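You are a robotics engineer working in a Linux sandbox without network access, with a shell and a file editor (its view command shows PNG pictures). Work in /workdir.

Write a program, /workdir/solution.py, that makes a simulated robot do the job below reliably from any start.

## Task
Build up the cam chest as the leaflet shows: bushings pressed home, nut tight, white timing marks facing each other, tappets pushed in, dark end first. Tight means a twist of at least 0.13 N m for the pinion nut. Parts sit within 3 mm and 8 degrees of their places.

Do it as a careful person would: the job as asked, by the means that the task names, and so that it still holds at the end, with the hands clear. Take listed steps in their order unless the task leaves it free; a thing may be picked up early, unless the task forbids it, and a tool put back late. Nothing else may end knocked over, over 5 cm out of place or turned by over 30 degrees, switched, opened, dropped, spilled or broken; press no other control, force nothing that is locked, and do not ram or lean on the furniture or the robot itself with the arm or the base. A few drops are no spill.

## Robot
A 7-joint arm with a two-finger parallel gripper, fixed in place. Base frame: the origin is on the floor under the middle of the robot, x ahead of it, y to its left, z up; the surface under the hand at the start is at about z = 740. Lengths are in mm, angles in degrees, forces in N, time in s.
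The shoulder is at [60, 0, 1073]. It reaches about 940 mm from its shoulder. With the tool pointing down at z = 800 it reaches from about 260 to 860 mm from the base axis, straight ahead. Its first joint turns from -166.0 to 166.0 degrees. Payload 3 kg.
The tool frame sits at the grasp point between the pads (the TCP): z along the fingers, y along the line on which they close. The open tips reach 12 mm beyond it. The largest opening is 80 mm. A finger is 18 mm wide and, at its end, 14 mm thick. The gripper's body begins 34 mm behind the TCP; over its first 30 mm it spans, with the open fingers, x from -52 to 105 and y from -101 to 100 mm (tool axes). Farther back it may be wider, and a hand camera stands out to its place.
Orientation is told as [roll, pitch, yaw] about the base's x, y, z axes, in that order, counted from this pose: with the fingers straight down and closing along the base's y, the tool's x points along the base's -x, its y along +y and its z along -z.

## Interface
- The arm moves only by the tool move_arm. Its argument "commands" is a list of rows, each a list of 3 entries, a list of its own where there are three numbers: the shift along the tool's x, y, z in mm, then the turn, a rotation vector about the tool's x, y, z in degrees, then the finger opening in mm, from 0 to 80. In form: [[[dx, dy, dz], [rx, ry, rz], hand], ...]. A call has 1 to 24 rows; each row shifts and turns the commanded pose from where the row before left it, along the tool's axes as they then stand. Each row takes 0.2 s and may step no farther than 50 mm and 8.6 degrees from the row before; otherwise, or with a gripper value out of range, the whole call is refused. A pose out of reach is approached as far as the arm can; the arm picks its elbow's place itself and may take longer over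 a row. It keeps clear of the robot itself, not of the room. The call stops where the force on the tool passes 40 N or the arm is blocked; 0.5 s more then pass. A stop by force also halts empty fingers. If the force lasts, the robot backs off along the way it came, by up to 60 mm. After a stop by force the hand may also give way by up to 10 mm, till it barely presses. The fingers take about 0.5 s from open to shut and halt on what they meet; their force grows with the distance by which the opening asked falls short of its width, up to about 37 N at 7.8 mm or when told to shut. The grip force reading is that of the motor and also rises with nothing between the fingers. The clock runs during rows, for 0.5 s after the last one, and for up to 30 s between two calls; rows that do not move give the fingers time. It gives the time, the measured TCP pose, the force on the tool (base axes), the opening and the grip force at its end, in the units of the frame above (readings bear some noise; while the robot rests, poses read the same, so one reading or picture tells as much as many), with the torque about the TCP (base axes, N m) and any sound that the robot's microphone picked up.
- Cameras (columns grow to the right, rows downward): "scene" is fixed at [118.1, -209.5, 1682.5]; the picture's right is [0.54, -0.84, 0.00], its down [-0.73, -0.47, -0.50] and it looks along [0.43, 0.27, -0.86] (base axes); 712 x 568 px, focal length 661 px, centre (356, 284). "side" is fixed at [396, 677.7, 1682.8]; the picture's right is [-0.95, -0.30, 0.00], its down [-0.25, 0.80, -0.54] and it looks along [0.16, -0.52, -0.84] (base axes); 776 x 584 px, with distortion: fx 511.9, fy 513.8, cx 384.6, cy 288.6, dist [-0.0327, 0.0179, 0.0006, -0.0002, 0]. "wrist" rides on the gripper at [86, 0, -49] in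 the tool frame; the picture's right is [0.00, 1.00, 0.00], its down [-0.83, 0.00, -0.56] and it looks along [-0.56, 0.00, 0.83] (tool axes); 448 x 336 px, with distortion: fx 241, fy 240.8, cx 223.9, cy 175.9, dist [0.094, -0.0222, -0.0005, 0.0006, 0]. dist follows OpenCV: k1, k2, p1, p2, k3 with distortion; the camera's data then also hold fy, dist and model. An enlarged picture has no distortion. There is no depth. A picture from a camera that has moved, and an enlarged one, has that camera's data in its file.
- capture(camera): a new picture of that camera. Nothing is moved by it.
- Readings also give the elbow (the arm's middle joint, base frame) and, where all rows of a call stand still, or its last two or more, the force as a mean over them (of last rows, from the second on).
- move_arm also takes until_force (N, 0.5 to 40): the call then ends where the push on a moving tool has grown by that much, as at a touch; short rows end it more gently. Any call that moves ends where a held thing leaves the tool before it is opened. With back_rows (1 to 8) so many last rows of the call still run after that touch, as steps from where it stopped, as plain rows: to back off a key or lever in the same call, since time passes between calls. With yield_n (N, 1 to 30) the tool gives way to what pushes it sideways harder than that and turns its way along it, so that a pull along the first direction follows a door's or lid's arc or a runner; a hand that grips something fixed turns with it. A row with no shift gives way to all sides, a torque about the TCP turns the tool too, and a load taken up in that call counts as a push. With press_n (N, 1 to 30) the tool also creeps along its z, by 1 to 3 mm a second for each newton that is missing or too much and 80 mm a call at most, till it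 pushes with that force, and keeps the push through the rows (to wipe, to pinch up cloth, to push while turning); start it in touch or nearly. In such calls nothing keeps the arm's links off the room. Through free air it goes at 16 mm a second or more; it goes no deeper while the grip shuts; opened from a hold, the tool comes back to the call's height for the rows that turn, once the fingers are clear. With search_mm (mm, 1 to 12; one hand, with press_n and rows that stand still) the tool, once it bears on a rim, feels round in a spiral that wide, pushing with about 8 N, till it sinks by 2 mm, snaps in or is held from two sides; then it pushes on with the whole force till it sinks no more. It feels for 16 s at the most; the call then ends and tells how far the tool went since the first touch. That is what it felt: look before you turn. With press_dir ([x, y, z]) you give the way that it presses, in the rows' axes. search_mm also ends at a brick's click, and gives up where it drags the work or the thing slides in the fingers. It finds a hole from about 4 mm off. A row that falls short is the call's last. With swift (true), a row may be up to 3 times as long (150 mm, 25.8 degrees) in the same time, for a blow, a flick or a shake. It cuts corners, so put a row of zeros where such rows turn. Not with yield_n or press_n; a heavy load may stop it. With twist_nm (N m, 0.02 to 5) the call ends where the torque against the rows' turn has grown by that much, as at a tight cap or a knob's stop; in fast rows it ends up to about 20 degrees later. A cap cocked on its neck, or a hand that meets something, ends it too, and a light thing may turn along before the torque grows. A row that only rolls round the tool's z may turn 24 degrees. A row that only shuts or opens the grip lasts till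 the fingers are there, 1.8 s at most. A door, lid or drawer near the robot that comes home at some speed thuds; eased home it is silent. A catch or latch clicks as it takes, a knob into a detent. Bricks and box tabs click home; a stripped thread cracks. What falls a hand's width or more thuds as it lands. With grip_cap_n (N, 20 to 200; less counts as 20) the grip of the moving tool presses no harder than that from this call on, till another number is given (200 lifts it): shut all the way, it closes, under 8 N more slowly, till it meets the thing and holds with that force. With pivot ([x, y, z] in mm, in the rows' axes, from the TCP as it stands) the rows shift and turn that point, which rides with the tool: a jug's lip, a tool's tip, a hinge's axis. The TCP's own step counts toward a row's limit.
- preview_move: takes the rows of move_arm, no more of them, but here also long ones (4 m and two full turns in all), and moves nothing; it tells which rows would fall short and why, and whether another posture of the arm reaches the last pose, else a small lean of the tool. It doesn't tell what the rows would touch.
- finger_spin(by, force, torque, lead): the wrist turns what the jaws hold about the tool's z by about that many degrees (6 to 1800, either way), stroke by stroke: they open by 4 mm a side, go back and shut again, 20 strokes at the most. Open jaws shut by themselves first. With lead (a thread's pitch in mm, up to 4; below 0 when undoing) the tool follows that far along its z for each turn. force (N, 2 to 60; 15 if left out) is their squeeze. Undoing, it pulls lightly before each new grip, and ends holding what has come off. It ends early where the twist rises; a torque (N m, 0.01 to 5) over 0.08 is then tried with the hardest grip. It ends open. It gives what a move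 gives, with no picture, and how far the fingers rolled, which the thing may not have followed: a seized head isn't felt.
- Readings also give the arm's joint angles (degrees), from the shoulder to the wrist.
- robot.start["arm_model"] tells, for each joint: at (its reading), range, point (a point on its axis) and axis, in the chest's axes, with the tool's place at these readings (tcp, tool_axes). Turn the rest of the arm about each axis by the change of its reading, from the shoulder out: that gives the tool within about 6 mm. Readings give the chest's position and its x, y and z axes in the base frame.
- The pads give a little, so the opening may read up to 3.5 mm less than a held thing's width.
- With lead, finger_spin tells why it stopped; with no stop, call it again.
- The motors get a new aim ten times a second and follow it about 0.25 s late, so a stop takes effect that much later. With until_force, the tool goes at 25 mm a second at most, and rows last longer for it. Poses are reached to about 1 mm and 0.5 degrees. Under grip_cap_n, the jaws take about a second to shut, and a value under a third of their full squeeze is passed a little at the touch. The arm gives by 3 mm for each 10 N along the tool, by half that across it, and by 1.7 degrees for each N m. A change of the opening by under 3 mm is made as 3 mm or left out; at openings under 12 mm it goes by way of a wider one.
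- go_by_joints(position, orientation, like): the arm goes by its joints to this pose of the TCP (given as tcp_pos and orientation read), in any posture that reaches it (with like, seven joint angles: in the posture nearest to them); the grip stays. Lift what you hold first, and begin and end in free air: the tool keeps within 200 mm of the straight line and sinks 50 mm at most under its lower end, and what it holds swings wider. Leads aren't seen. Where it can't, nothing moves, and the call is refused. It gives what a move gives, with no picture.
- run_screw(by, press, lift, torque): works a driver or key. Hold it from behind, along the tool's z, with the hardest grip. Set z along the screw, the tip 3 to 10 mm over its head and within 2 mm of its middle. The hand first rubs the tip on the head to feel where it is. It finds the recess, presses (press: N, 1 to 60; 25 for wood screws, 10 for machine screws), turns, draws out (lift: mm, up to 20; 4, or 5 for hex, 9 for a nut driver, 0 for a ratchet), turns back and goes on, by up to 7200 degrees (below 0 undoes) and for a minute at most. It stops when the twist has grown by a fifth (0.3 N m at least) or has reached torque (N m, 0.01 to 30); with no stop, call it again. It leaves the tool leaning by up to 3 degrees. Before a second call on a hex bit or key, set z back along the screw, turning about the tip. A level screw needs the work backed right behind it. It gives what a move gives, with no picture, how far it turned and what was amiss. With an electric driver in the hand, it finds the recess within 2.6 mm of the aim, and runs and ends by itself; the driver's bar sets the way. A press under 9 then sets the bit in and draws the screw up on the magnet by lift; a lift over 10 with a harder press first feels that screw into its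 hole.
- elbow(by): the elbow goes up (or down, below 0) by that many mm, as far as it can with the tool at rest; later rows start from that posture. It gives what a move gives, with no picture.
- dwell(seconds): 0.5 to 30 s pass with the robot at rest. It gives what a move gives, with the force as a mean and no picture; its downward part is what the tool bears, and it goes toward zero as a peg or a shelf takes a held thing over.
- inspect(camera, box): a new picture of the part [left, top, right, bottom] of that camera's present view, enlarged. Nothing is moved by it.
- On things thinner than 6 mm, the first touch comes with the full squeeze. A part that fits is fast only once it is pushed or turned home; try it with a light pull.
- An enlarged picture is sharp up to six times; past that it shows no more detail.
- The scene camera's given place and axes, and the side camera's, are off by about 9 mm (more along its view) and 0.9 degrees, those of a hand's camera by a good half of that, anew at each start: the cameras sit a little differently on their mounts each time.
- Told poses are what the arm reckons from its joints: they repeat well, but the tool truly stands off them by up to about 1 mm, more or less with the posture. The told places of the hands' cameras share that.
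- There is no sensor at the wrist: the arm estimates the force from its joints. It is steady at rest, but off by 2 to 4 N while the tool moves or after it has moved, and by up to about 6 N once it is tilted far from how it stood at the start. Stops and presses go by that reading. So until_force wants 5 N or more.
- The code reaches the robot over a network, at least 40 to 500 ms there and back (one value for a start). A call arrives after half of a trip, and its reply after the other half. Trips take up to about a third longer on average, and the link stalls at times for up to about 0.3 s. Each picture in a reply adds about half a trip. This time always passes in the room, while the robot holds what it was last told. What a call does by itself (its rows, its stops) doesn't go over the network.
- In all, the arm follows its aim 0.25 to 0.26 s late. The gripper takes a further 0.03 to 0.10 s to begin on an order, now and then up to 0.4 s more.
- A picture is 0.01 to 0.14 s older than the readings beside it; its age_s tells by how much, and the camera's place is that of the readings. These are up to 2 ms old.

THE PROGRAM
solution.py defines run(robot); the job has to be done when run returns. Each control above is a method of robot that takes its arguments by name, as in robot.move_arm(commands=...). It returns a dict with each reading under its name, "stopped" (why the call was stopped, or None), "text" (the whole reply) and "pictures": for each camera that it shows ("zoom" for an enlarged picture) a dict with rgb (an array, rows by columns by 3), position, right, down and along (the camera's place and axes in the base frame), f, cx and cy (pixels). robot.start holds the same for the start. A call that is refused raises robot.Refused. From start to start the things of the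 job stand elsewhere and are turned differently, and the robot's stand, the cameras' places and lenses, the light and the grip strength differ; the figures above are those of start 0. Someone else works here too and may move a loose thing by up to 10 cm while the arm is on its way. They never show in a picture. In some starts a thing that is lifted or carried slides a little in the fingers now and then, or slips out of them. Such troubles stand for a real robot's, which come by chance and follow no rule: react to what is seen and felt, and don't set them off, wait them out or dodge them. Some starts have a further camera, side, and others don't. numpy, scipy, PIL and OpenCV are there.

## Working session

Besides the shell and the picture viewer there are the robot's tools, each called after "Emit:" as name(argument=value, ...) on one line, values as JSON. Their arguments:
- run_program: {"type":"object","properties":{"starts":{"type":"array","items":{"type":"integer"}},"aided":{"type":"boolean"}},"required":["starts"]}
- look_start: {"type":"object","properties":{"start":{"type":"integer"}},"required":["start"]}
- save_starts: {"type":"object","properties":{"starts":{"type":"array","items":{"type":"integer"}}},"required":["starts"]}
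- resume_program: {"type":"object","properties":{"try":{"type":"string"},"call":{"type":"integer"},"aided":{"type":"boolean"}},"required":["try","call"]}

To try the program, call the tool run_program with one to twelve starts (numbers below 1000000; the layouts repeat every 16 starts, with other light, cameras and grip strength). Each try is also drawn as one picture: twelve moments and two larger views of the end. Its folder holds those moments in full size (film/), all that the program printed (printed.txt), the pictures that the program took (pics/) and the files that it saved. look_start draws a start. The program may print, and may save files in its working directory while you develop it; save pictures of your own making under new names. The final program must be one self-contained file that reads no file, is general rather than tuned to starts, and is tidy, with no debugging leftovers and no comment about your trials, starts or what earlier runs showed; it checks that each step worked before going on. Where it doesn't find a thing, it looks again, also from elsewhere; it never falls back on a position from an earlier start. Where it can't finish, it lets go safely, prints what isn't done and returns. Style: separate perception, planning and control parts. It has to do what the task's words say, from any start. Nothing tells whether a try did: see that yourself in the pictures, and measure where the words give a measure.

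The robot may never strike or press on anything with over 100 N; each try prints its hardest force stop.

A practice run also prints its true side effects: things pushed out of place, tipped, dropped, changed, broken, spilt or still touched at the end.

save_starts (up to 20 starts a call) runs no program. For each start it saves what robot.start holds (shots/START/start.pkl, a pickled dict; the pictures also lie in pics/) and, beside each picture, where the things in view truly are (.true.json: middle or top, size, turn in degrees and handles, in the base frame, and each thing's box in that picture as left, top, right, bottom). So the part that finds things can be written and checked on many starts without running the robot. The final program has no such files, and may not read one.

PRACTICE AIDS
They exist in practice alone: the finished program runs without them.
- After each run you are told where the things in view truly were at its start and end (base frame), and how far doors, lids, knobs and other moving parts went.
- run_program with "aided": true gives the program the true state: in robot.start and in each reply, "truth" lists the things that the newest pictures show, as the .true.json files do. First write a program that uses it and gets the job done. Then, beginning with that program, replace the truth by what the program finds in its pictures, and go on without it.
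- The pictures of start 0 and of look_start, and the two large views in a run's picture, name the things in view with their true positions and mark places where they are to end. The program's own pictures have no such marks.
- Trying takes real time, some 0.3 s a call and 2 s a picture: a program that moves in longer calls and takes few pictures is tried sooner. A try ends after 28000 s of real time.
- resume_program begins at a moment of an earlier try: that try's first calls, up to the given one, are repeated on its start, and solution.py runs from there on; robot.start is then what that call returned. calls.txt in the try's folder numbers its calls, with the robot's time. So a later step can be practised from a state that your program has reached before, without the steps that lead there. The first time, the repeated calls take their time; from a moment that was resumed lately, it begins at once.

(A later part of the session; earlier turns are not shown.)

```bash
cd /workdir && cat src/c_perception.py
```

```text
# ======================================================================================
# Perception
# ======================================================================================

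class Mount:
    """How the hand camera truly sits, counted from its told place, and how it renders grey."""

    def __init__(self):
        self.error = Pose()
        self.white = np.float32([1, 0.85, 0.71])


def grain_of(image, strictness=1.0):
    """Each pixel's edge as a complex number: twice the direction across it, and a length from 0 (none) to 1."""
    across, down = (cv2.Sobel(image, cv2.CV_32F, *order, scale=1 / 8) for order in ((1, 0), (0, 1)))

    def total(product):
        return cv2.transform(product, np.ones((1, 3), np.float32))

    xx, yy, xy = total(across * across), total(down * down), total(across * down)
    faint = strictness * (1.5 + 0.02 * np.sqrt(total(image * image)))
    grain = (xx - yy + 2j * xy) / (xx + yy + faint ** 2 + 0.3 * cv2.blur(xx + yy, (5, 5)))
    grain[[0, -1]] = grain[:, [0, -1]] = 0
    return grain.astype(np.complex64)


class View:
    """One undistorted picture of the hand camera."""

    def __init__(self, picture, mount, opening):
        self.rgb = np.asarray(picture["rgb"], np.uint8)
        axes = np.array([picture["right"], picture["down"], picture["along"]], float).T
        self.told = Pose(picture["position"], Rotation.from_matrix(axes).as_matrix())
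        self.mount = mount
        self.f = float(picture["f"])
        self.centre = vec(picture["cx"], picture["cy"]) - 0.5
        self.size = vec(self.rgb.shape[1], self.rgb.shape[0])
        self.fingers = [box.moved(self.told @ TOLD_CAMERA.inverse()) for box in finger_boxes(opening)]

    @cached_property
    def smooth(self):
        return cv2.GaussianBlur(self.rgb.astype(np.float32), (0, 0), 0.8)

    @cached_property
    def grain(self):
        return grain_of(self.smooth) * self.clear_of(self.fingers)

    def clear_of(self, solids):
        """A mask of the pixels that show none of these solids."""
        coarse = np.stack(np.meshgrid(*(np.arange(1.5, n, 4) for n in self.size)), -1)
        points = (self.camera.p + 1000 * self.rays(coarse)).reshape(-1, 3)
        hidden = np.any([solid.hides(points, self.camera.p, 1) for solid in solids], 0).reshape(coarse.shape[:2])
        return cv2.resize(hidden.astype(np.float32), self.rgb.shape[1::-1]) == 0

    @property
    def camera(self):
        return self.told @ self.mount.error

    def project(self, points):
        local = self.camera.local(points)
        return self.centre + self.f * local[..., :2] / np.maximum(local[..., 2:], 1.0)

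    def shows(self, pixels, border=3):
        return ((pixels >= border) & (pixels <= self.size - 1 - border)).all(-1)

    def scale(self, point):
        """Pixels per mm at that point."""
        return self.f / max(self.camera.local(point)[2], 1.0)

    def rays(self, pixels):
        flat = (np.asarray(pixels, float) - self.centre) / self.f
        return np.concatenate([flat, np.ones_like(flat[..., :1])], -1) @ self.camera.R.T

    def onto_level(self, pixels, height):
        eye, rays = self.camera.p, self.rays(pixels)
        return eye + rays * (height - eye[2]) / np.minimum(rays[..., 2:], -1e-3)

    def sees(self, point, border=3, screens=()):
        return bool(self.shows(self.project(point), border)
                    and not any(solid.hides(point[None], self.camera.p)[0] for solid in [*self.fingers, *screens]))

    def agreement(self, pixels, normals, shifts):
        """How well the picture's grain follows these edges, for each shift of them: about 0 by chance, 1 at best."""
        stride = vec(1, self.size[0])
        grain = self.grain.take((np.rint(pixels) @ stride).astype(int) + (np.rint(shifts) @ stride).astype(int)[:, None], mode="clip")
        wanted = (normals[:, 0] - 1j * normals[:, 1]) ** 2
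        wanted -= wanted.sum() / max(len(wanted), 1)
        return (grain @ wanted.astype(np.complex64)).real / max(np.abs(wanted).sum(), 30)

    def sample(self, pixels):
        """The colours at an array (rows, columns, 2) of pixels."""
        return cv2.remap(self.smooth, pixels.astype(np.float32), None, cv2.INTER_LINEAR, borderMode=cv2.BORDER_REPLICATE)

    def trace(self, shape, pose, screens=()):
        """The shape's visible edges: their points, their pixels and their normals in the picture."""
        eye = self.camera.p
        edges = unhidden(placed(shape.edges(pose.local(eye)), pose), eye, [*self.fingers, *screens], 0.7)
        pixels = self.project(edges[:, 0])
        along = unit(self.project(edges[:, 0] + 0.05 * edges[:, 1]) - pixels)
        keep = self.shows(pixels)
        return edges[keep, 0], pixels[keep], along[keep, ::-1] * (-1, 1)

    def nearest_edges(self, pixels, normals, reach):
        """Along each normal, the offset of the likeliest edge within about `reach` pixels, and a weight for it."""
        step = 0.5 if reach < 3 else 1.0
        offsets = np.arange(-np.ceil(2.5 * reach + 2), np.ceil(2.5 * reach + 2) + 0.1, step)
        line = pixels[:, None] + offsets[:, None] * normals[:, None]
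        aside = 1.5 * normals[:, None, ::-1] * (-1, 1)
        left, middle, right = self.sample(line - aside), self.sample(line), self.sample(line + aside)
        profile = (left + middle + right) / 3
        across = norm(profile[:, 2:] - profile[:, :-2]) / (2 * step)
        along = norm(right - left)[:, 1:-1] / 3
        faint = 2.0 + 0.025 * norm(profile[:, 1:-1])
        strength = across ** 2 / (across ** 2 + 3 * along ** 2 + faint ** 2)
        peak = (across[:, 1:-1] >= across[:, :-2]) & (across[:, 1:-1] > across[:, 2:])
        weights = peak * strength[:, 1:-1] * np.exp(-0.5 * (offsets[2:-2] / reach) ** 2)
        rows, best = np.arange(len(pixels)), weights.argmax(1)
        a, b, c = (across[rows, best + k] for k in range(3))
        return offsets[best + 2] + 0.5 * step * np.clip((a - c) / np.minimum(a - 2 * b + c, -1e-6), -1, 1), weights[rows, best]

    def misfit(self, shape, pose, reach, screens=()):
        """Edge points, the directions in which the picture would shift them, by how many mm, and weights."""
        points, pixels, normals = self.trace(shape, pose, screens)
        if len(points) == 0:
            return np.zeros((0, 3)), np.zeros((0, 3)), np.zeros(0), np.zeros(0)
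        camera = self.camera
        scales = self.f / camera.local(points)[:, 2]
        offsets, weights = self.nearest_edges(pixels, normals, max(0.9, reach * scales.mean()))
        depthward = -((pixels - self.centre) * normals).sum(1) / self.f
        return points, np.c_[normals, depthward] @ camera.R.T, offsets / scales, weights


def motion_rows(points, directions, about):
    """How far a shift (mm) and a turn (degrees) about a point carry each point along its direction."""
    return np.c_[directions, np.radians(np.cross(points - about, directions))]


def fit_pose(shape, pose, views, reaches, freedom, screens=(), about=None):
    """Moves a shape onto the edges in the views. Freedom: how far it may shift and turn in each axis of the frame `about`.

    Gives the pose and its support: the share of the edges that the pictures bear out, in the direction where it is least.
    """
    middle, size = pose @ shape.middle, norm(shape.lines[:, 0] - shape.middle).max()
    about = about or Pose(middle)
    before = [[solid for solid in screens if solid.hides(middle[None], view.camera.p, size)[0]] for view in views]
    stiffness = np.diag(1 / np.maximum(np.array(freedom, float), 1e-4) ** 2)
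    moved = np.zeros(6)
    for reach in reaches:
        misfits = [view.misfit(shape, pose, reach, solids) for view, solids in zip(views, before)]
        if sum(len(misfit[0]) for misfit in misfits) < 10:
            return pose, 0.0
        points, directions, gaps, weights = map(np.concatenate, zip(*misfits))
        rows = motion_rows(about.local(points), directions @ about.R, moved[:3])
        weighted = rows.T * weights / (3 * reach) ** 2
        step = np.linalg.solve(weighted @ rows + stiffness, weighted @ gaps - stiffness @ moved)
        pose = pose.turned(turn(about.R @ step[3:]), about @ moved[:3]).shifted(about.R @ step[:3])
        moved += step
    shares = np.linalg.solve(directions.T @ directions + np.eye(3), directions.T * weights @ directions + weights.mean() * np.eye(3))
    return pose, float(np.linalg.eigvals(shares).real.min())


def calibrate_roughly(chest, pose, sightings, mount):
    """Makes the chest's poses as spotted in single views agree, by moving the camera's mount."""
    marks = np.array([*chest.patches.values(), *(vec(x, y, chest.WALL_TOP) for x, y in chest.BOSSES)])
    seen = [(view, view.project(spotted @ marks)) for view, spotted in sightings]

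    def unpack(x):
        mount.error = Pose(x[4:7], turn(x[7:]))
        return Pose(pose.p + x[:3], yawed(x[3]) @ pose.R)

    def misses(x):
        points = unpack(x) @ marks
        return np.concatenate([(view.project(points) - pixels).ravel() for view, pixels in seen]
                              + [x / vec(20, 20, 10, 5, 8, 8, 8, 0.7, 0.7, 0.7)])

    return unpack(least_squares(misses, np.zeros(10), loss="soft_l1").x)


def calibrate(chest, pose, views, mount):
    """Fits the chest's pose and the camera's mount together to views from several sides."""
    stiffness = np.diag(1 / vec(20, 20, 5, 1e-3, 1e-3, 5, 8, 8, 8, 1, 1, 1) ** 2)
    support = 0.0
    for reach in (2, 1.5, 1, 1, 0.7, 0.5, 0.4, 0.4):
        rows, gaps, weights = [], [], []
        for view in views:
            points, directions, gap, weight = view.misfit(chest, pose, reach)
            camera = view.camera
            rows.append(np.c_[motion_rows(points, directions, pose.p),
                              -motion_rows(camera.local(points), directions @ camera.R, 0)])
            gaps.append(gap)
            weights.append(weight)
        rows, gaps, weights = np.vstack(rows), np.concatenate(gaps), np.concatenate(weights)
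        weighted = rows.T * weights / (3 * reach) ** 2
        step = np.linalg.solve(weighted @ rows + stiffness, weighted @ gaps)
        pose = pose.turned(turn(step[3:6]), pose.p).shifted(step[:3])
        mount.error = mount.error @ Pose(step[6:9], turn(step[9:]))
        support = float(weights.mean())
    return pose, support


PAINTS = ("red", "yellow", "green", "blue")
COLOURS = {
    "red": ((-16, 16), (0.4, 1)), "yellow": ((38, 64), (0.45, 1)), "green": ((80, 165), (0.22, 1)), "blue": ((195, 255), (0.3, 1)),
    "bronze": ((15, 41), (0.42, 1)), "brass": ((39, 70), (0.3, 1)), "steel": ((0, 360), (0, 0.42)),
}


def colour_mask(rgb, name):
    """Where an image has that colour's range of hue and saturation."""
    hue, saturation, value = cv2.split(cv2.cvtColor(np.asarray(rgb, np.float32) / 255, cv2.COLOR_RGB2HSV))
    (low, high), (palest, deepest) = COLOURS[name]
    return ((hue - low) % 360 <= high - low) & (saturation >= palest) & (saturation <= deepest) & (value > 0.06)


def colour_spots(view, name, height, smallest, largest):
    """Where spots of that colour and area (in square mm) would lie at that height."""
    _, _, stats, middles = cv2.connectedComponentsWithStats(colour_mask(view.smooth / view.mount.white, name).astype(np.uint8))
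    spots = view.onto_level(middles[1:], height)
    return [spot for spot, area in zip(spots, stats[1:, cv2.CC_STAT_AREA])
            if smallest < area / view.scale(spot) ** 2 < largest]


def spot_chest(chest, view, bench):
    """The chest's rough pose from the pattern of its four coloured patches, or None."""
    spots = {name: colour_spots(view, name, bench + chest.BLOCK_TOP, 40, 450) for name in PAINTS}
    best, best_count = None, 2.2
    for first, second in itertools.combinations(PAINTS, 2):
        span = chest.patches[second] - chest.patches[first]
        for a, b in itertools.product(spots[first], spots[second]):
            if abs(norm(b - a) / norm(span) - 1) < 0.12:
                R = yawed(heading(b - a) - heading(span))
                pose = Pose((a + b) / 2 - R @ (chest.patches[first] + span / 2), R)
                count = sum(np.exp(-(norm(np.array(spots[name]) - pose @ patch).min() / 14) ** 2)
                            for name, patch in chest.patches.items() if spots[name])
                if count > best_count:
                    best, best_count = pose, count
    if best is None:
        return None
    pose, support = fit_pose(chest, best, [view], (5, 4, 3, 2, 1.5, 1, 1), (20, 20, 20, 0, 0, 5))
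    return pose if support > 0.28 else None


def guess_chest(overview, bench):
    """A first guess at the chest: on the bench where the fixed camera looks."""
    eye, gaze = np.array(overview["position"]), np.array(overview["along"])
    place = eye + gaze * (bench - eye[2]) / gaze[2]
    return Thing(Chest(), Pose(place, yawed(heading(place))))


def grain_map(views, frame, low, high, height, cell):
    """The views' mean grain on a level plane: columns run along the frame's x, rows along its y."""
    size = tuple(np.ceil((np.array(high) - low) / cell).astype(int).tolist())
    total, count = np.zeros(size[::-1], np.complex64), np.full(size[::-1], 0.5, np.float32)
    for view in views:
        camera = view.camera
        plane = np.c_[cell * camera.R.T @ frame.R[:, :2], camera.local(frame @ vec(*low, height))]
        to_picture = np.r_[view.f * plane[:2] + np.outer(view.centre, plane[2]), plane[2:]]
        flags = cv2.INTER_LINEAR | cv2.WARP_INVERSE_MAP
        seen = cv2.erode(cv2.warpPerspective(view.clear_of(view.fingers).astype(np.uint8), to_picture, size, flags=flags), None)
        left, top, width, depth = cv2.boundingRect(seen)
        if min(width, depth) > 5:
            part = np.s_[top:top + depth, left:left + width]
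            total[part] += seen[part] * grain_of(cv2.warpPerspective(view.smooth, to_picture, size, flags=flags)[part])
            count += seen
    return total / count


def find_fixture(fixture, views, frame, low, high, yaws, taken=()):
    """A fixture where it is likeliest between two corners of a frame on the bench, away from those taken."""
    cell, reach = 2.0, int(norm(fixture.outlines[0][:, 0, :2]).max() / 2) + 2
    grains = [grain_map(views, frame, low, high, outline[0, 0, 2], cell) for outline in fixture.outlines]
    grain = cv2.copyMakeBorder(np.dstack(grains).view(np.float32), *[reach] * 4, cv2.BORDER_CONSTANT)
    best = best_yaw = 0
    for yaw in yaws:
        stencil = np.zeros((2 * reach + 1, 2 * reach + 1, len(grains)), np.complex64)
        for layer, outline in enumerate(fixture.outlines):
            points, tangents = placed(outline, Pose(R=yawed(yaw))).transpose(1, 2, 0)
            columns, rows = np.rint(points[:2] / cell).astype(int) + reach
            np.add.at(stencil, (rows, columns, layer), (tangents[1] - 1j * tangents[0]) ** 2 / len(outline))
        score = cv2.matchTemplate(grain, stencil.view(np.float32), cv2.TM_CCORR)
        best, best_yaw = np.maximum(score, best), np.where(score > best, yaw, best_yaw)
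    poses = [frame @ Pose((*(low + cell * pixel), 0), yawed(best_yaw[pixel[1], pixel[0]] + flip))
             for pixel in peaks(best, 12, 0.05) for flip in (0, 180)]
    poses = [pose for pose in poses if all(other.solids[0].distance(pose.p) > 15 for other in taken)]

    def best_fit(starts):
        fits = []
        for pose in starts:
            near = [view for view in views if view.shows(view.project(pose @ fixture.lines[::10, 0])).mean() > 0.2]
            fits.append(Thing(fixture, *fit_pose(fixture, pose, near, (3, 2, 1, 1), (8, 8, 0, 0, 0, 3))))
        return max(fits, key=lambda fit: fit.support)

    rough = best_fit(poses[:6] or [frame]).pose
    return best_fit([rough @ Pose((x, y, 0)) for x, y in itertools.product((0, -8, 8), repeat=2)])


def peaks(score, spacing, least):
    """The pixels with the highest scores, best first, no two nearer than the spacing."""
    score, found = score.astype(np.float32), []
    while (best := cv2.minMaxLoc(score))[1] > least:
        found.append(best[3])
        cv2.circle(score, best[3], int(spacing), least - 1, -1)
    return np.array(found, int).reshape(-1, 2)


def busy_spots(view, height, known):
    """Pixels round which edges of all directions gather, as at a small part, away from the known solids."""
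    scale = view.scale(view.onto_level(view.size / 2, height))
    clear = view.clear_of([*known, *view.fingers])
    grain = grain_of(view.smooth, 2.0)
    grain *= np.abs(grain) * clear
    real, imaginary, size = cv2.split(cv2.GaussianBlur(np.dstack([grain.real, grain.imag, np.abs(grain)]), (0, 0), 7 * scale))
    busy = size - np.hypot(real, imaginary)
    return peaks(busy * (busy > 0.85 * ndimage.maximum_filter(busy, int(9 * scale))), 16 * scale, 0.045)


def spin_by_marks(kind, pose, views, screens=()):
    """Turns a gear about its axis till its white marks lie where the views show them."""
    angles = np.arange(360.0)
    spots = (np.array(kind.mark_radii)[:, None, None] * level(angles) + (kind.face[1] + 0.3) * EZ).reshape(-1, 3)
    total, count = np.zeros(360), np.full(360, 0.5)
    for view in views:
        eye, pixels = view.camera.p, view.project(pose @ spots).reshape(-1, 360, 2)
        hidden = np.any([solid.hides(pose @ spots, eye) for solid in [*Thing(kind, pose).solids, *view.fingers, *screens]], 0)
        seen = (view.shows(pixels) & ~hidden.reshape(-1, 360)).all(0)
        pale = np.log((view.sample(pixels) / view.mount.white).min(-1) + 8)
        contrast = pale - np.maximum(np.roll(pale, 14, 1), np.roll(pale, -14, 1))
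        total += seen * np.sort(contrast, 0)[:3].mean(0).clip(0)
        count += seen
    white = ndimage.gaussian_filter1d(total / count, 3, mode="wrap")
    score = sum(np.interp(angles + mark, angles, white, period=360) for mark in kind.marks)
    return pose @ Pose(R=yawed(angles[score.argmax()]))


def fit_part(kind, pose, views, screens=(), freedom=(4, 4, 4, 15, 15, 15), about=None):
    """A part at its exact pose, from a rough one."""
    pose, _ = fit_pose(kind, pose, views, (2.5, 2, 1.5, 1.5, 1, 1), freedom, screens, about)
    if kind.marks and pose.axis[2] > -0.1:
        pose = spin_by_marks(kind, pose, views, screens)
    return Thing(kind, *fit_pose(kind, pose, views, (1.5, 1, 0.7, 0.5, 0.4, 0.4), freedom, screens, about))


def sight_in_hand(part, view, pads):
    """A held part where a view shows it. It may have slid along the pads or turned between them."""
    def fit(pose, slide):
        return fit_part(part.kind, pose, [view], freedom=(slide, 0.15, 3, 0.5, 4, 4), about=pads)

    return fit(part.pose, 0.3)


def rest_axes(kind, tilt):
    """The ways that a part may be turned when it rests with this tilt."""
    if tilt % 180 == 0:
        return [turn(tilt * EY) @ yawed(spin) for spin in kind.spins]
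    return [yawed(yaw) @ turn(tilt * EY) @ yawed(30) for yaw in range(0, 180 if kind.reversible else 360, 12)]


def hunch_at(kind, tilt, view, pixel, bench, reach=12):
    """The resting pose near that pixel that agrees best with one view, and its score."""
    best = (-1.0, None)
    anchor = kind.face[1] * EZ if kind.colour in PAINTS else kind.middle
    for R in rest_axes(kind, tilt):
        height = bench - kind.lowest(R) + (R @ anchor)[2]
        spot = view.onto_level(pixel, height)
        _, pixels, normals = view.trace(kind, Pose(spot - R @ anchor, R))
        steps = np.arange(-int(reach * view.scale(spot)), int(reach * view.scale(spot)) + 1)
        shifts = np.stack(np.meshgrid(steps, steps), -1).reshape(-1, 2)
        every = 1 + len(pixels) // 90
        scores = view.agreement(pixels[::every], normals[::every], shifts)
        if scores.max() > best[0]:
            best = (scores.max(), Pose(view.onto_level(pixel + shifts[scores.argmax()], height) - R @ anchor, R))
    return best


def sweep(kind, pose, view, views, screens):
    """Slides a pose found in one view along its line of sight till the other views agree best with it."""
    middle = pose @ kind.middle
    sight = view.camera.p - middle
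    lifts = np.arange(-6.0, 46.0)[:, None] * sight / sight[2]
    scores, count = np.zeros(len(lifts)), 0.5
    for other in views:
        if norm(other.told.p - view.told.p) > 20 and other.sees(middle, 8, screens):
            _, pixels, normals = other.trace(kind, pose)
            scores += other.agreement(pixels, normals, other.project(middle + lifts) - other.project(middle))
            count += 1
    best = (scores - 0.002 * np.abs(lifts[:, 2])).argmax()
    return scores[best] / count, pose.shifted(lifts[best])


def has_its_colour(kind, pose, views):
    """Whether the part's face has the right colour in half of the views. Tipped metal mirrors the bench and always passes."""
    if kind.colour not in PAINTS and pose.axis[2] < 0.7:
        return True
    votes = []
    for view in views:
        spots = unhidden(ring((kind.face[1] + 0.1) * EZ, kind.face[0]), pose.local(view.camera.p), kind.solids)
        pixels = view.project(unhidden(placed(spots, pose), view.camera.p, view.fingers)[:, 0])
        if view.shows(pixels).sum() > 5:
            colour = np.median(view.sample(pixels[view.shows(pixels)][None]), 1, keepdims=True)
            votes += [colour_mask(colour / view.mount.white, kind.colour).item()] * bool(colour.max() < 250)
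    return 2 * sum(votes) >= len(votes)


def balance_white(chest, pose, views, mount):
    """Takes the bare metal between the chest's coloured patches as grey."""
    spots = pose @ np.array([seat @ vec(-48.3, y, chest.BLOCK_TOP) for seat in chest.SEATS.values() for y in (-14, 14)])
    colours = np.vstack([view.sample(view.project(spots)[None])[0][[view.sees(spot) for spot in spots]] for view in views])
    mount.white = np.median(colours / colours.max(1, keepdims=True).clip(1), 0)


class Scene:
    """What is known to be on the bench."""

    LOW, HIGH = (-280, -520), (330, 530)

    def __init__(self, chest):
        self.chest, self.fixtures, self.loose, self.fitted = chest, [], [], []

    @property
    def bench(self):
        return self.chest.pose.p[2]

    def missing(self, kind):
        return NEEDED[kind] - sum(part.kind is kind for part in self.loose + self.fitted)

    def parts_solids(self, but=()):
        return [solid for part in self.loose + self.fitted if part not in but for solid in part.solids]

    def solids(self, but=()):
        return [solid for thing in (self.chest, *self.fixtures) for solid in thing.solids] + self.parts_solids(but)

    def at_rest(self, part):
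        """A fitted pose made square to the bench if it nearly is, and kept out of it."""
        pose, tilt = part.pose, angle_between(part.pose.axis, EZ)
        if abs(wrap(tilt, 90)) < 5:
            square = yawed(heading(pose.axis)) @ turn((tilt - wrap(tilt, 90)) * EY) @ EZ
            pose = pose.turned(swing(pose.axis, square), pose @ (part.kind.face[1] * EZ))
        return Thing(part.kind, pose.raised(max(0, self.bench - pose.p[2] - part.kind.lowest(pose.R))), part.support)

    def screens(self):
        """The large solids that may hide a part."""
        return ([solid.moved(self.chest.pose) for solid in self.chest.kind.screens]
                + [thing.solids[0] for thing in self.fixtures if thing.kind is LEAFLET])

    def refit(self, part, views):
        """A known part at the pose that fresh views give it."""
        screens = self.screens() + self.parts_solids(but=[part])
        return self.at_rest(fit_part(part.kind, part.pose, views, screens, (3, 3, 0.5, 2, 2, 6)))

    def still_there(self, part, view):
        seen = self.refit(part, [view])
        return seen.support > Finder.PRESENT and norm(seen.middle - part.middle) < 4

    def find_fixtures(self, views):
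        """Finds the leaflet and the trays, and the parts that lie in the trays' slots."""
        frame = self.chest.pose
        self.fixtures = [find_fixture(LEAFLET, views, frame, (120, -350), (350, 350), np.arange(-30, 30, 0.7))]
        for fixture in TRAYS:
            self.fixtures.append(find_fixture(fixture, views, frame, self.LOW, self.HIGH, range(0, 180, 3), self.fixtures))
            for pose in [self.fixtures[-1].pose @ slot for slot in fixture.slots]:
                part = fit_part(fixture.load, pose, [view for view in views if view.sees(pose.p)], freedom=(3, 3, 2, 3, 3, 3))
                if part.support > Finder.PRESENT:
                    self.loose.append(self.at_rest(part))


class Finder:
    """Looks in a set of views for the parts that a scene is missing."""

    SURE, PRESENT, DOUBTFUL = 0.41, 0.33, 0.2

    def __init__(self, scene, views):
        self.scene, self.views, self.screens = scene, views, scene.screens()
        self.spots = {view: busy_spots(view, scene.bench + 10, self.screens) for view in views}
        self.pass_over(scene.parts_solids())

    def pass_over(self, solids):
        """Drops the busy spots that these solids account for."""
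        for view, solid in itertools.product(self.views, solids):
            pixels = self.spots[view]
            self.spots[view] = pixels[~solid.hides(view.onto_level(pixels, self.scene.bench), view.camera.p, 7)]

    def leads(self, kind, tilt):
        if kind.colour in PAINTS and tilt < 90:
            return [(view, view.project(spot)) for view in self.views
                    for spot in colour_spots(view, kind.colour, self.scene.bench + 45, 150, 1800) if view.sees(spot, 0, self.screens)]
        return [(view, pixel) for view, pixels in self.spots.items() for pixel in pixels]

    def candidates(self, kind, tilt):
        """Parts of that kind that seem to rest with about that tilt, best supported first."""
        hunches = [(*hunch_at(kind, tilt, view, pixel, self.scene.bench), view) for view, pixel in self.leads(kind, tilt)]
        swept = [(score, *sweep(kind, pose, view, self.views, self.screens))
                 for score, pose, view in sorted(hunches, key=lambda hunch: -hunch[0])[:60]]
        parts, screens = [], self.screens + self.scene.parts_solids()
        for _, _, pose in sorted(swept, key=lambda hunch: -hunch[0] - 1.5 * hunch[1]):
            middle = pose @ kind.middle
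            earlier = [part.support for part in parts if norm(part.middle - middle) < 10]
            if len(parts) < 12 and len(earlier) < 3 and max(earlier, default=0) < 0.48:
                near = [view for view in self.views if view.sees(middle, 5, self.screens)]
                parts.append(fit_part(kind, pose, near, screens))
                parts[-1].support *= 1 if has_its_colour(kind, parts[-1].pose, near) else 0.5
        return sorted(parts, key=lambda part: -part.support)

    def is_new(self, part):
        return all(solid.distance(part.middle) > 2 for solid in self.scene.parts_solids())

    def take_stock(self):
        """Adds the missing parts that the views show beyond doubt to the scene, and gives the doubtful ones."""
        doubtful = []
        for rank, kind in itertools.product(range(4), NEEDED):
            if rank < len(kind.tilts) and self.scene.missing(kind):
                for part in self.candidates(kind, kind.tilts[rank]):
                    if part.support > self.SURE and self.scene.missing(kind) and self.is_new(part):
                        self.scene.loose.append(self.scene.at_rest(part))
                        self.pass_over(part.solids)
                    elif part.support > self.DOUBTFUL:
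                        doubtful.append(part)
        return sorted(filter(self.is_new, doubtful), key=lambda part: -part.support)
```

```bash
cd /workdir && cat src/d_planning.py
```

```text
# ======================================================================================
# Planning
# ======================================================================================

@dataclass(frozen=True)
class Grip:
    """How a sort of part is taken: across its axis at some height on it, or else by its two ends.

    Bites: how far the tips may reach past that point, best first. Leans: the angles between hand and axis with which it
    can be fitted. Sides: the headings that it offers, if not all. Slack: the tilt from which it rights itself when put down.
    """

    height: float
    width: float
    bites: tuple
    leans: tuple = (0,)
    sides: tuple = ()
    slack: float = 0.0
    play: float = 8.0
    endwise: bool = False

    @property
    def opening(self):
        return self.width + self.play

    @property
    def point(self):
        return self.height * EZ

    def tool_on(self, part, side, lean, bite):
        """The tool's pose for this grip. A leaning hand takes a low part with its lower corner."""
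        R = part.pose.R @ yawed(side) @ turn(lean * (EX if self.endwise else EY)) @ DOWN
        is_low = (part.pose.R @ self.point)[2] - part.kind.lowest(part.pose.R) < 8
        return Pose(part.pose @ self.point - R @ (-np.clip(10 * R[2, 0], -5, 5) * is_low, 0, FINGER_TIP - bite), R)

    def clamped(self, hold):
        """A part's pose in the tool's frame once the pads have centred it and squared it up."""
        contact, squared = hold @ self.point, unit(hold.axis * ((0, 1, 0) if self.endwise else (1, 0, 1)))
        return hold.turned(swing(hold.axis, squared), contact).shifted(-contact * EY)


GRIPS = {
    BUSHING: [Grip(15.6, 24.8, (9, 6, 4, 2.5, 0.5), slack=26), Grip(10, 19.5, (6, 2), slack=15, endwise=True)],
    WORM: [Grip(23, 25, (6, 4), slack=15), Grip(15.5, 30.5, (6, 2), slack=15, endwise=True)],
    PINION: [Grip(5, 30.5, (3.3, 2, 0.7), sides=tuple(80 + np.arange(22) * 180 / 11), slack=20)],
    NUT: [Grip(5.5, 16.6, (3.7, 2.5, 1), sides=tuple(range(0, 360, 15)), slack=20)],
    SHIM: [Grip(1.5, 26, (3.7, 0.7), slack=10, play=5)],
    TAPPET: [Grip(56, 18.5, (9.5, 8), leans=(90, -90))],
    **dict.fromkeys(GEARS.values(), [Grip(63, 15.5, (9.5, 7, 5), leans=(0, 20, -20, 30, -30, 40, -40))]),
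}


@dataclass
class Move:
    """Take a part with the tool at some pose, and let go of it at the target: in its place, or on the bench with some tilt."""

    part: Thing
    grip: Grip
    tool: Pose
    target: Pose = None
    tilt: float = None

    @property
    def hold(self):
        return self.tool.inverse() @ self.part.pose

    @property
    def final(self):
        return self.tilt is None


def backed_off(tool):
    """The pose from which the fingers go in over a part."""
    return tool.shifted(-28 * tool.axis)


def cheapest(options):
    """The possible ones of some (cost, option) pairs, cheapest first."""
    return sorted((option for option in options if option[0] < np.inf), key=lambda option: option[0])


class Obstacles:
    """Boxes and tubes, stacked for measuring many distances at once."""

    def __init__(self, solids):
        frames, self.halves, self.radii = zip(*(solid.as_prism() for solid in solids))
        self.places, self.axes = np.array([f.p for f in frames]), np.array([f.R for f in frames])
        self.halves, self.radii = np.array(self.halves), np.array(self.radii)

    def distances(self, points, chosen=slice(None)):
        """An array (solids, points)."""
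        over = (np.abs((points - self.places[chosen, None]) @ self.axes[chosen]) - self.halves[chosen, None]).clip(0)
        return np.hypot((np.hypot(over[..., 0], over[..., 1]) - self.radii[chosen, None]).clip(0), over[..., 2])

    def gaps(self, points, within=40):
        """The gaps between a cloud of points and the solids near it."""
        middle = points.mean(0, keepdims=True)
        near = self.distances(middle)[:, 0] < norm(points - middle).max() + within
        return self.distances(points, near).min(1)


@cache
def finger_points(opening):
    return np.vstack([box.skin(4) for box in finger_boxes(opening)])


BODY_POINTS = np.vstack([box.skin(spacing) for box, spacing in zip(HAND_BODY, (8, 16, 10, 14, 11))])


def eye_at(eye, yaw, pitch):
    """The tool's pose that puts the hand camera at that place."""
    R = yawed(yaw) @ turn(pitch * EY) @ DOWN
    return Pose(eye - R @ TOLD_CAMERA.p, R)


def looking_at(point, distance, yaw, pitch):
    pose = eye_at(point, yaw, pitch)
    return pose.shifted(-distance * pose.R @ TOLD_CAMERA.axis)


class Planner:
    """Chooses holds, places to put things down and routes that keep the hand and the arm clear of the scene."""

    HOVER = 200

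    def __init__(self, kinematics, scene):
        self.kinematics, self.scene = kinematics, scene

    def hover(self, tool):
        """The pose over that one from which a held part clears all that is on the bench."""
        return tool.raised(max(0, self.scene.bench + self.HOVER - tool.p[2]))

    def bearing(self, place):
        return heading(place - self.kinematics.shoulder)

    def lookouts(self):
        """High poses from which to look for the chest, beginning where it is thought to be."""
        first = self.bearing(self.scene.chest.pose.p)
        middle = vec(*self.kinematics.shoulder[:2], self.scene.bench + 380)
        return [eye_at(middle + out * level(first + aside), first + aside, 12)
                for out in (400, 330) for aside in (0, -35, 35, -70, 70, -105, 105)]

    def chest_stations(self):
        chest = self.scene.chest.pose
        return [looking_at(chest @ vec(10, 0, 60), distance, chest.yaw + yaw, pitch)
                for yaw, pitch, distance in ((0, 30, 300), (-80, 0, 240), (0, 0, 200), (90, 0, 240), (170, 0, 220), (160, 28, 300))]

    def survey_stations(self):
        """Poses that show the whole bench. For its far half the hand turns so that the camera is outermost."""
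        chest, stations = self.scene.chest.pose, []
        for far, places in ((True, (0, 170, 320, 460)), (False, (490, 340, 170, 0, -170, -340, -490)), (True, (-460, -320, -170))):
            for eye in chest @ [(90 if far else -130, y, 340) for y in places]:
                bearing = self.bearing(eye)
                eye -= level(bearing) * max(0, norm((eye - self.kinematics.shoulder)[:2]) - (800 if far else 560))
                stations.append(eye_at(eye, bearing + 180, 30) if far else eye_at(eye, (bearing + chest.yaw) / 2, 24))
        return stations

    def stations_round(self, place, distance):
        """Poses with a clear view of a place, each from a side as unlike the earlier ones as can be."""
        obstacles, screens = Obstacles(self.scene.solids()), self.scene.screens()
        stations = [looking_at(place, distance + more, self.bearing(place) + yaw, pitch)
                    for yaw in range(-90, 200, 30) for pitch, more in ((0, 30), (15, 0), (34, 0), (55, 30))]
        stations = [station for _, station in cheapest((self.cost(station, 80, obstacles), station) for station in stations)
                    if not any(solid.hides(place[None], station @ TOLD_CAMERA.p)[0] for solid in screens)]
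        sights = []
        while stations:
            station = max(stations, key=lambda s: min([45] + [angle_between(s.R @ TOLD_CAMERA.axis, sight) for sight in sights]))
            stations.remove(station)
            sights.append(station.R @ TOLD_CAMERA.axis)
            yield station

    def arm_gap(self, joints, obstacles):
        """The least room round the hand's neck, the wrist and the forearm."""
        tool, points, _ = self.kinematics.forward(joints)
        balls = np.vstack([tool @ np.outer((-130, -170, -215), EZ), np.linspace(points[4], points[3], 5)])
        room = np.minimum(obstacles.distances(balls).min(0), balls[:, 2] - self.scene.bench)
        return (room - (50, 52, 65, 95, 90, 80, 80, 90)).min()

    def cost(self, tool, opening, obstacles):
        """How awkward a pose of the hand is: infinite where it would touch something or is out of reach."""
        if tool.axis[2] > -0.4 or self.kinematics.is_too_far(tool):
            return np.inf
        fingers, body = tool @ finger_points(opening), tool @ BODY_POINTS
        if fingers[:, 2].min() < self.scene.bench + 0.7 or body[:, 2].min() < self.scene.bench + 6:
            return np.inf
        finger_gaps = obstacles.gaps(fingers) - 1
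        if (finger_gaps < 0).any() or ((body_gaps := obstacles.gaps(body) - 6) < 0).any():
            return np.inf
        joints = self.kinematics.solve(tool)
        margin = self.kinematics.margin(joints) - 3
        if margin < 0 or (arm_gap := self.arm_gap(joints, obstacles)) < 0:
            return np.inf
        margin = min(margin, self.kinematics.margin(self.kinematics.solve(self.hover(tool), joints)) - 3)
        tight = np.exp(-np.r_[finger_gaps / 3, body_gaps / 8, arm_gap / 20, margin / 10]).sum()
        return tight + angle_between(tool.axis, -EZ) / 30 if margin > 0 else np.inf

    def pick_cost(self, move, obstacles):
        """Like `cost`, but the way in and the shutting fingers have to be clear too."""
        grip, tool = move.grip, move.tool
        cost = self.cost(tool, grip.opening, obstacles)
        if cost == np.inf or (obstacles.gaps(tool @ finger_points(grip.width)) < 1).any():
            return np.inf
        own, hand = Obstacles(move.part.solids), tool @ np.vstack([finger_points(grip.opening), BODY_POINTS])
        if any(own.distances(hand - back * tool.axis).min() < 1.2 for back in (0, 6, 14)):
            return np.inf
        return cost + 0.2 * self.cost(backed_off(tool), grip.opening, obstacles)

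    def picks(self, part, grip, leans, obstacles, every_side=False):
        """The costs and ways to pick a part up with these leans, best first."""
        found = []
        for lean in leans:
            sides = [side for side in grip.sides or heading(part.pose.R[2]) + np.arange(0, 360, 10)
                     if grip.tool_on(part, side, lean, 0).axis[2] < -0.4]
            for rank, bite in enumerate(grip.bites):
                moves = [Move(part, grip, grip.tool_on(part, side, lean, bite)) for side in sides]
                options = cheapest((self.pick_cost(move, obstacles) + 1.5 * rank + abs(lean) / 60, move) for move in moves)
                found += options if every_side else options[:1]
        return cheapest(found)

    def best_target(self, hold, opening, targets, obstacles):
        """The target that a part in this hold is best brought to, or None."""
        options = cheapest((self.cost(target @ hold.inverse(), opening, obstacles), target) for target in targets)
        return options[0][1] if options else None

    def free_spots(self, obstacles, count=3):
        """Roomy places on the bench that are easy to reach."""
        spots = self.scene.chest.pose @ np.array(list(itertools.product(range(-190, 151, 20), range(-330, 431, 20), [0])))
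        reach = norm((spots - self.kinematics.shoulder)[:, :2])
        worth = obstacles.distances(spots + 10 * EZ).min(0).clip(0, 110) - 0.3 * (np.abs(reach - 500) - 70).clip(0)
        found = []
        for _ in range(count):
            found.append(spots[worth.argmax()])
            worth[norm(spots - found[-1]) < 90] = -np.inf
        return found

    def put_downs(self, move, tilt, spots, obstacles):
        """The costs and ways to end a move on one of the spots, so that the part settles with that tilt."""
        kind, grip, hold = move.part.kind, move.grip, move.hold
        pitches = sorted(range(-60, 61), key=abs)
        misses = [abs(angle_between(turn(pitch * EY) @ DOWN @ hold.axis, EZ) - tilt) for pitch in pitches]
        options = {next(((pitch, miss) for pitch, miss in zip(pitches, misses) if miss <= 0.6 + share * grip.slack), None)
                   for share in (0, 0.4, 0.7, 1)} - {None}
        found = []
        for (pitch, miss), spot, yaw in itertools.product(options, spots, range(0, 360, 30)):
            R = yawed(yaw) @ turn(pitch * EY) @ DOWN @ hold.R
            target = Pose(spot - R @ kind.middle * (1, 1, 0) + (0.5 - kind.lowest(R)) * EZ, R)
            found.append((self.cost(target @ hold.inverse(), grip.opening, obstacles) + miss / 12, replace(move, target=target, tilt=tilt)))
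        return cheapest(found)

    def fitting(self, part, goals, obstacles):
        """A move that takes a part straight to one of the goals, or None."""
        grip = GRIPS[part.kind][0]
        for lean in grip.leans:
            for _, move in self.picks(part, grip, [lean], obstacles, every_side=len(goals) == 1):
                if target := self.best_target(move.hold, grip.opening, goals, obstacles):
                    return replace(move, target=target)
        return None

    def next_move(self, part, goals, ignored=None):
        """The next move on a part's way to one of the goals, or None."""
        kind, obstacles = part.kind, Obstacles(self.scene.solids(but=(part, ignored)))
        spots = self.free_spots(obstacles)

        @cache
        def all_picks(thing, grip):
            leans = (90, -90) if grip.endwise else range(-180, 180, 5)
            return cheapest(pick for way in thing.ways_round() for pick in self.picks(way, grip, leans, obstacles))

        def shifts(thing, grip, tilt):
            options = ([(cost + more, shift) for more, shift in self.put_downs(move, tilt, spots, obstacles)]
                       for cost, move in all_picks(thing, grip))
            return [move for _, move in cheapest(sum(itertools.islice(filter(None, options), 5), []))]

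        def standing_up(thing):
            return next(iter(shifts(thing, GRIPS[kind][0], kind.tilts[0])), None)

        def laying_down(thing):
            for move in (move for grip in GRIPS[kind] for move in shifts(thing, grip, kind.tilts[:2][-1])[:8]):
                laid = Thing(kind, settled(kind, move.target, move.tilt))
                if self.fitting(laid, goals, obstacles) or standing_up(laid):
                    return move
            return None

        topples = GRIPS[kind][0].slack == 0 and part.pose.axis[2] < 0.9
        first, second = (laying_down, standing_up) if topples else (standing_up, laying_down)
        return self.fitting(part, goals, obstacles) or first(part) or second(part)

    def plan(self, part, goals):
        """The part's next move, else a move that takes a neighbour out of its way, else None."""
        if move := self.next_move(part, goals):
            return move
        for other in sorted(self.scene.loose, key=lambda other: norm(other.middle - part.middle))[1:4]:
            if norm(other.middle - part.middle) < 170 and self.next_move(part, goals, other) and (move := self.next_move(other, [])):
                return move
        return None

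    def is_clear(self, start, end, opening, load, obstacles):
        """Whether the joints can go straight from one posture to another."""
        for joints in np.linspace(start, end, 2 + int(np.abs(end - start).max() / 5))[1:]:
            hand = self.kinematics.forward(joints)[0] @ np.vstack([finger_points(opening)[::3], BODY_POINTS[::3], *load])
            if (obstacles.gaps(hand) < 12).any() or hand[:, 2].min() < self.scene.bench + 60 or self.arm_gap(joints, obstacles) < 0:
                return False
        return True

    def route(self, joints, goal, opening, load=()):
        """Poses with their postures by way of which the arm gets to a goal, or None."""
        obstacles = Obstacles(self.scene.solids())

        def drawn_in(pose):
            out = (pose.p - self.kinematics.shoulder) * (1, 1, 0)
            place = pose.p - out + unit(out) * np.clip(norm(out), 400, 500)
            return Pose((*place[:2], self.scene.bench + 330), swing(pose.axis, -EZ) @ pose.R)

        here = self.kinematics.forward(joints)[0]
        for stops in ([], [drawn_in(goal)], [drawn_in(here)], [drawn_in(here), drawn_in(goal)],
                      [here.raised(150), drawn_in(goal)], [drawn_in(here), goal.raised(150)]):
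            postures = [joints] + [self.kinematics.solve(pose) for pose in (*stops, goal)]
            if (all(self.kinematics.margin(posture) > 1 for posture in postures[1:])
                    and all(self.is_clear(a, b, opening, load, obstacles) for a, b in itertools.pairwise(postures))):
                return list(zip((*stops, goal), postures[1:]))
        return None


def settled(kind, pose, tilt):
    """Where a part that is let go of just over the bench comes to rest with that tilt."""
    R = swing(pose.axis, yawed(heading(pose.axis)) @ turn(tilt * EY) @ EZ) @ pose.R
    return Pose(pose.p, R).raised(kind.lowest(pose.R) - 0.5 - kind.lowest(R))


@dataclass
class Step:
    """One part to be fitted: its home, how far it slides into it, and how far short of home it is let go of."""

    name: str
    kind: Kind
    home: Pose
    stroke: float
    short: float = 0.0
    spins: tuple = tuple(range(0, 360, 10))

    @property
    def goals(self):
        return [self.home @ Pose(self.short * EZ, yawed(spin)) for spin in self.spins]


def leaflet_steps(chest):
    """The job in the leaflet's order, for a chest at that pose."""
    def over(place, height):
        return chest @ Pose(place + height * EZ)

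    seats, shaft = Chest.SEATS, Chest.SHAFT
    guide = Pose((-12.5, 0, Chest.GUIDE_HEIGHT), turn(-90 * EY))
    return [*(Step(f"{name} bushing", BUSHING, over(seat.p, 28.6), 11.4, short=0.8) for name, seat in seats.items()),
            Step("worm", WORM, over(shaft, 40), 55),
            Step("pinion", PINION, over(shaft, 71), 24, spins=(0,)),
            Step("nut", NUT, over(shaft, 81), 14),
            *(Step(gear.name, gear, over(seats[name].p, 31.4), 17.2, spins=(0,)) for name, gear in GEARS.items()),
            *(Step(f"{name} shim", SHIM, over(seat.p, 81.5), 22, short=4) for name, seat in seats.items()),
            *(Step(f"{name} tappet", TAPPET, chest @ seat @ guide, 48, short=8) for name, seat in seats.items())]
```

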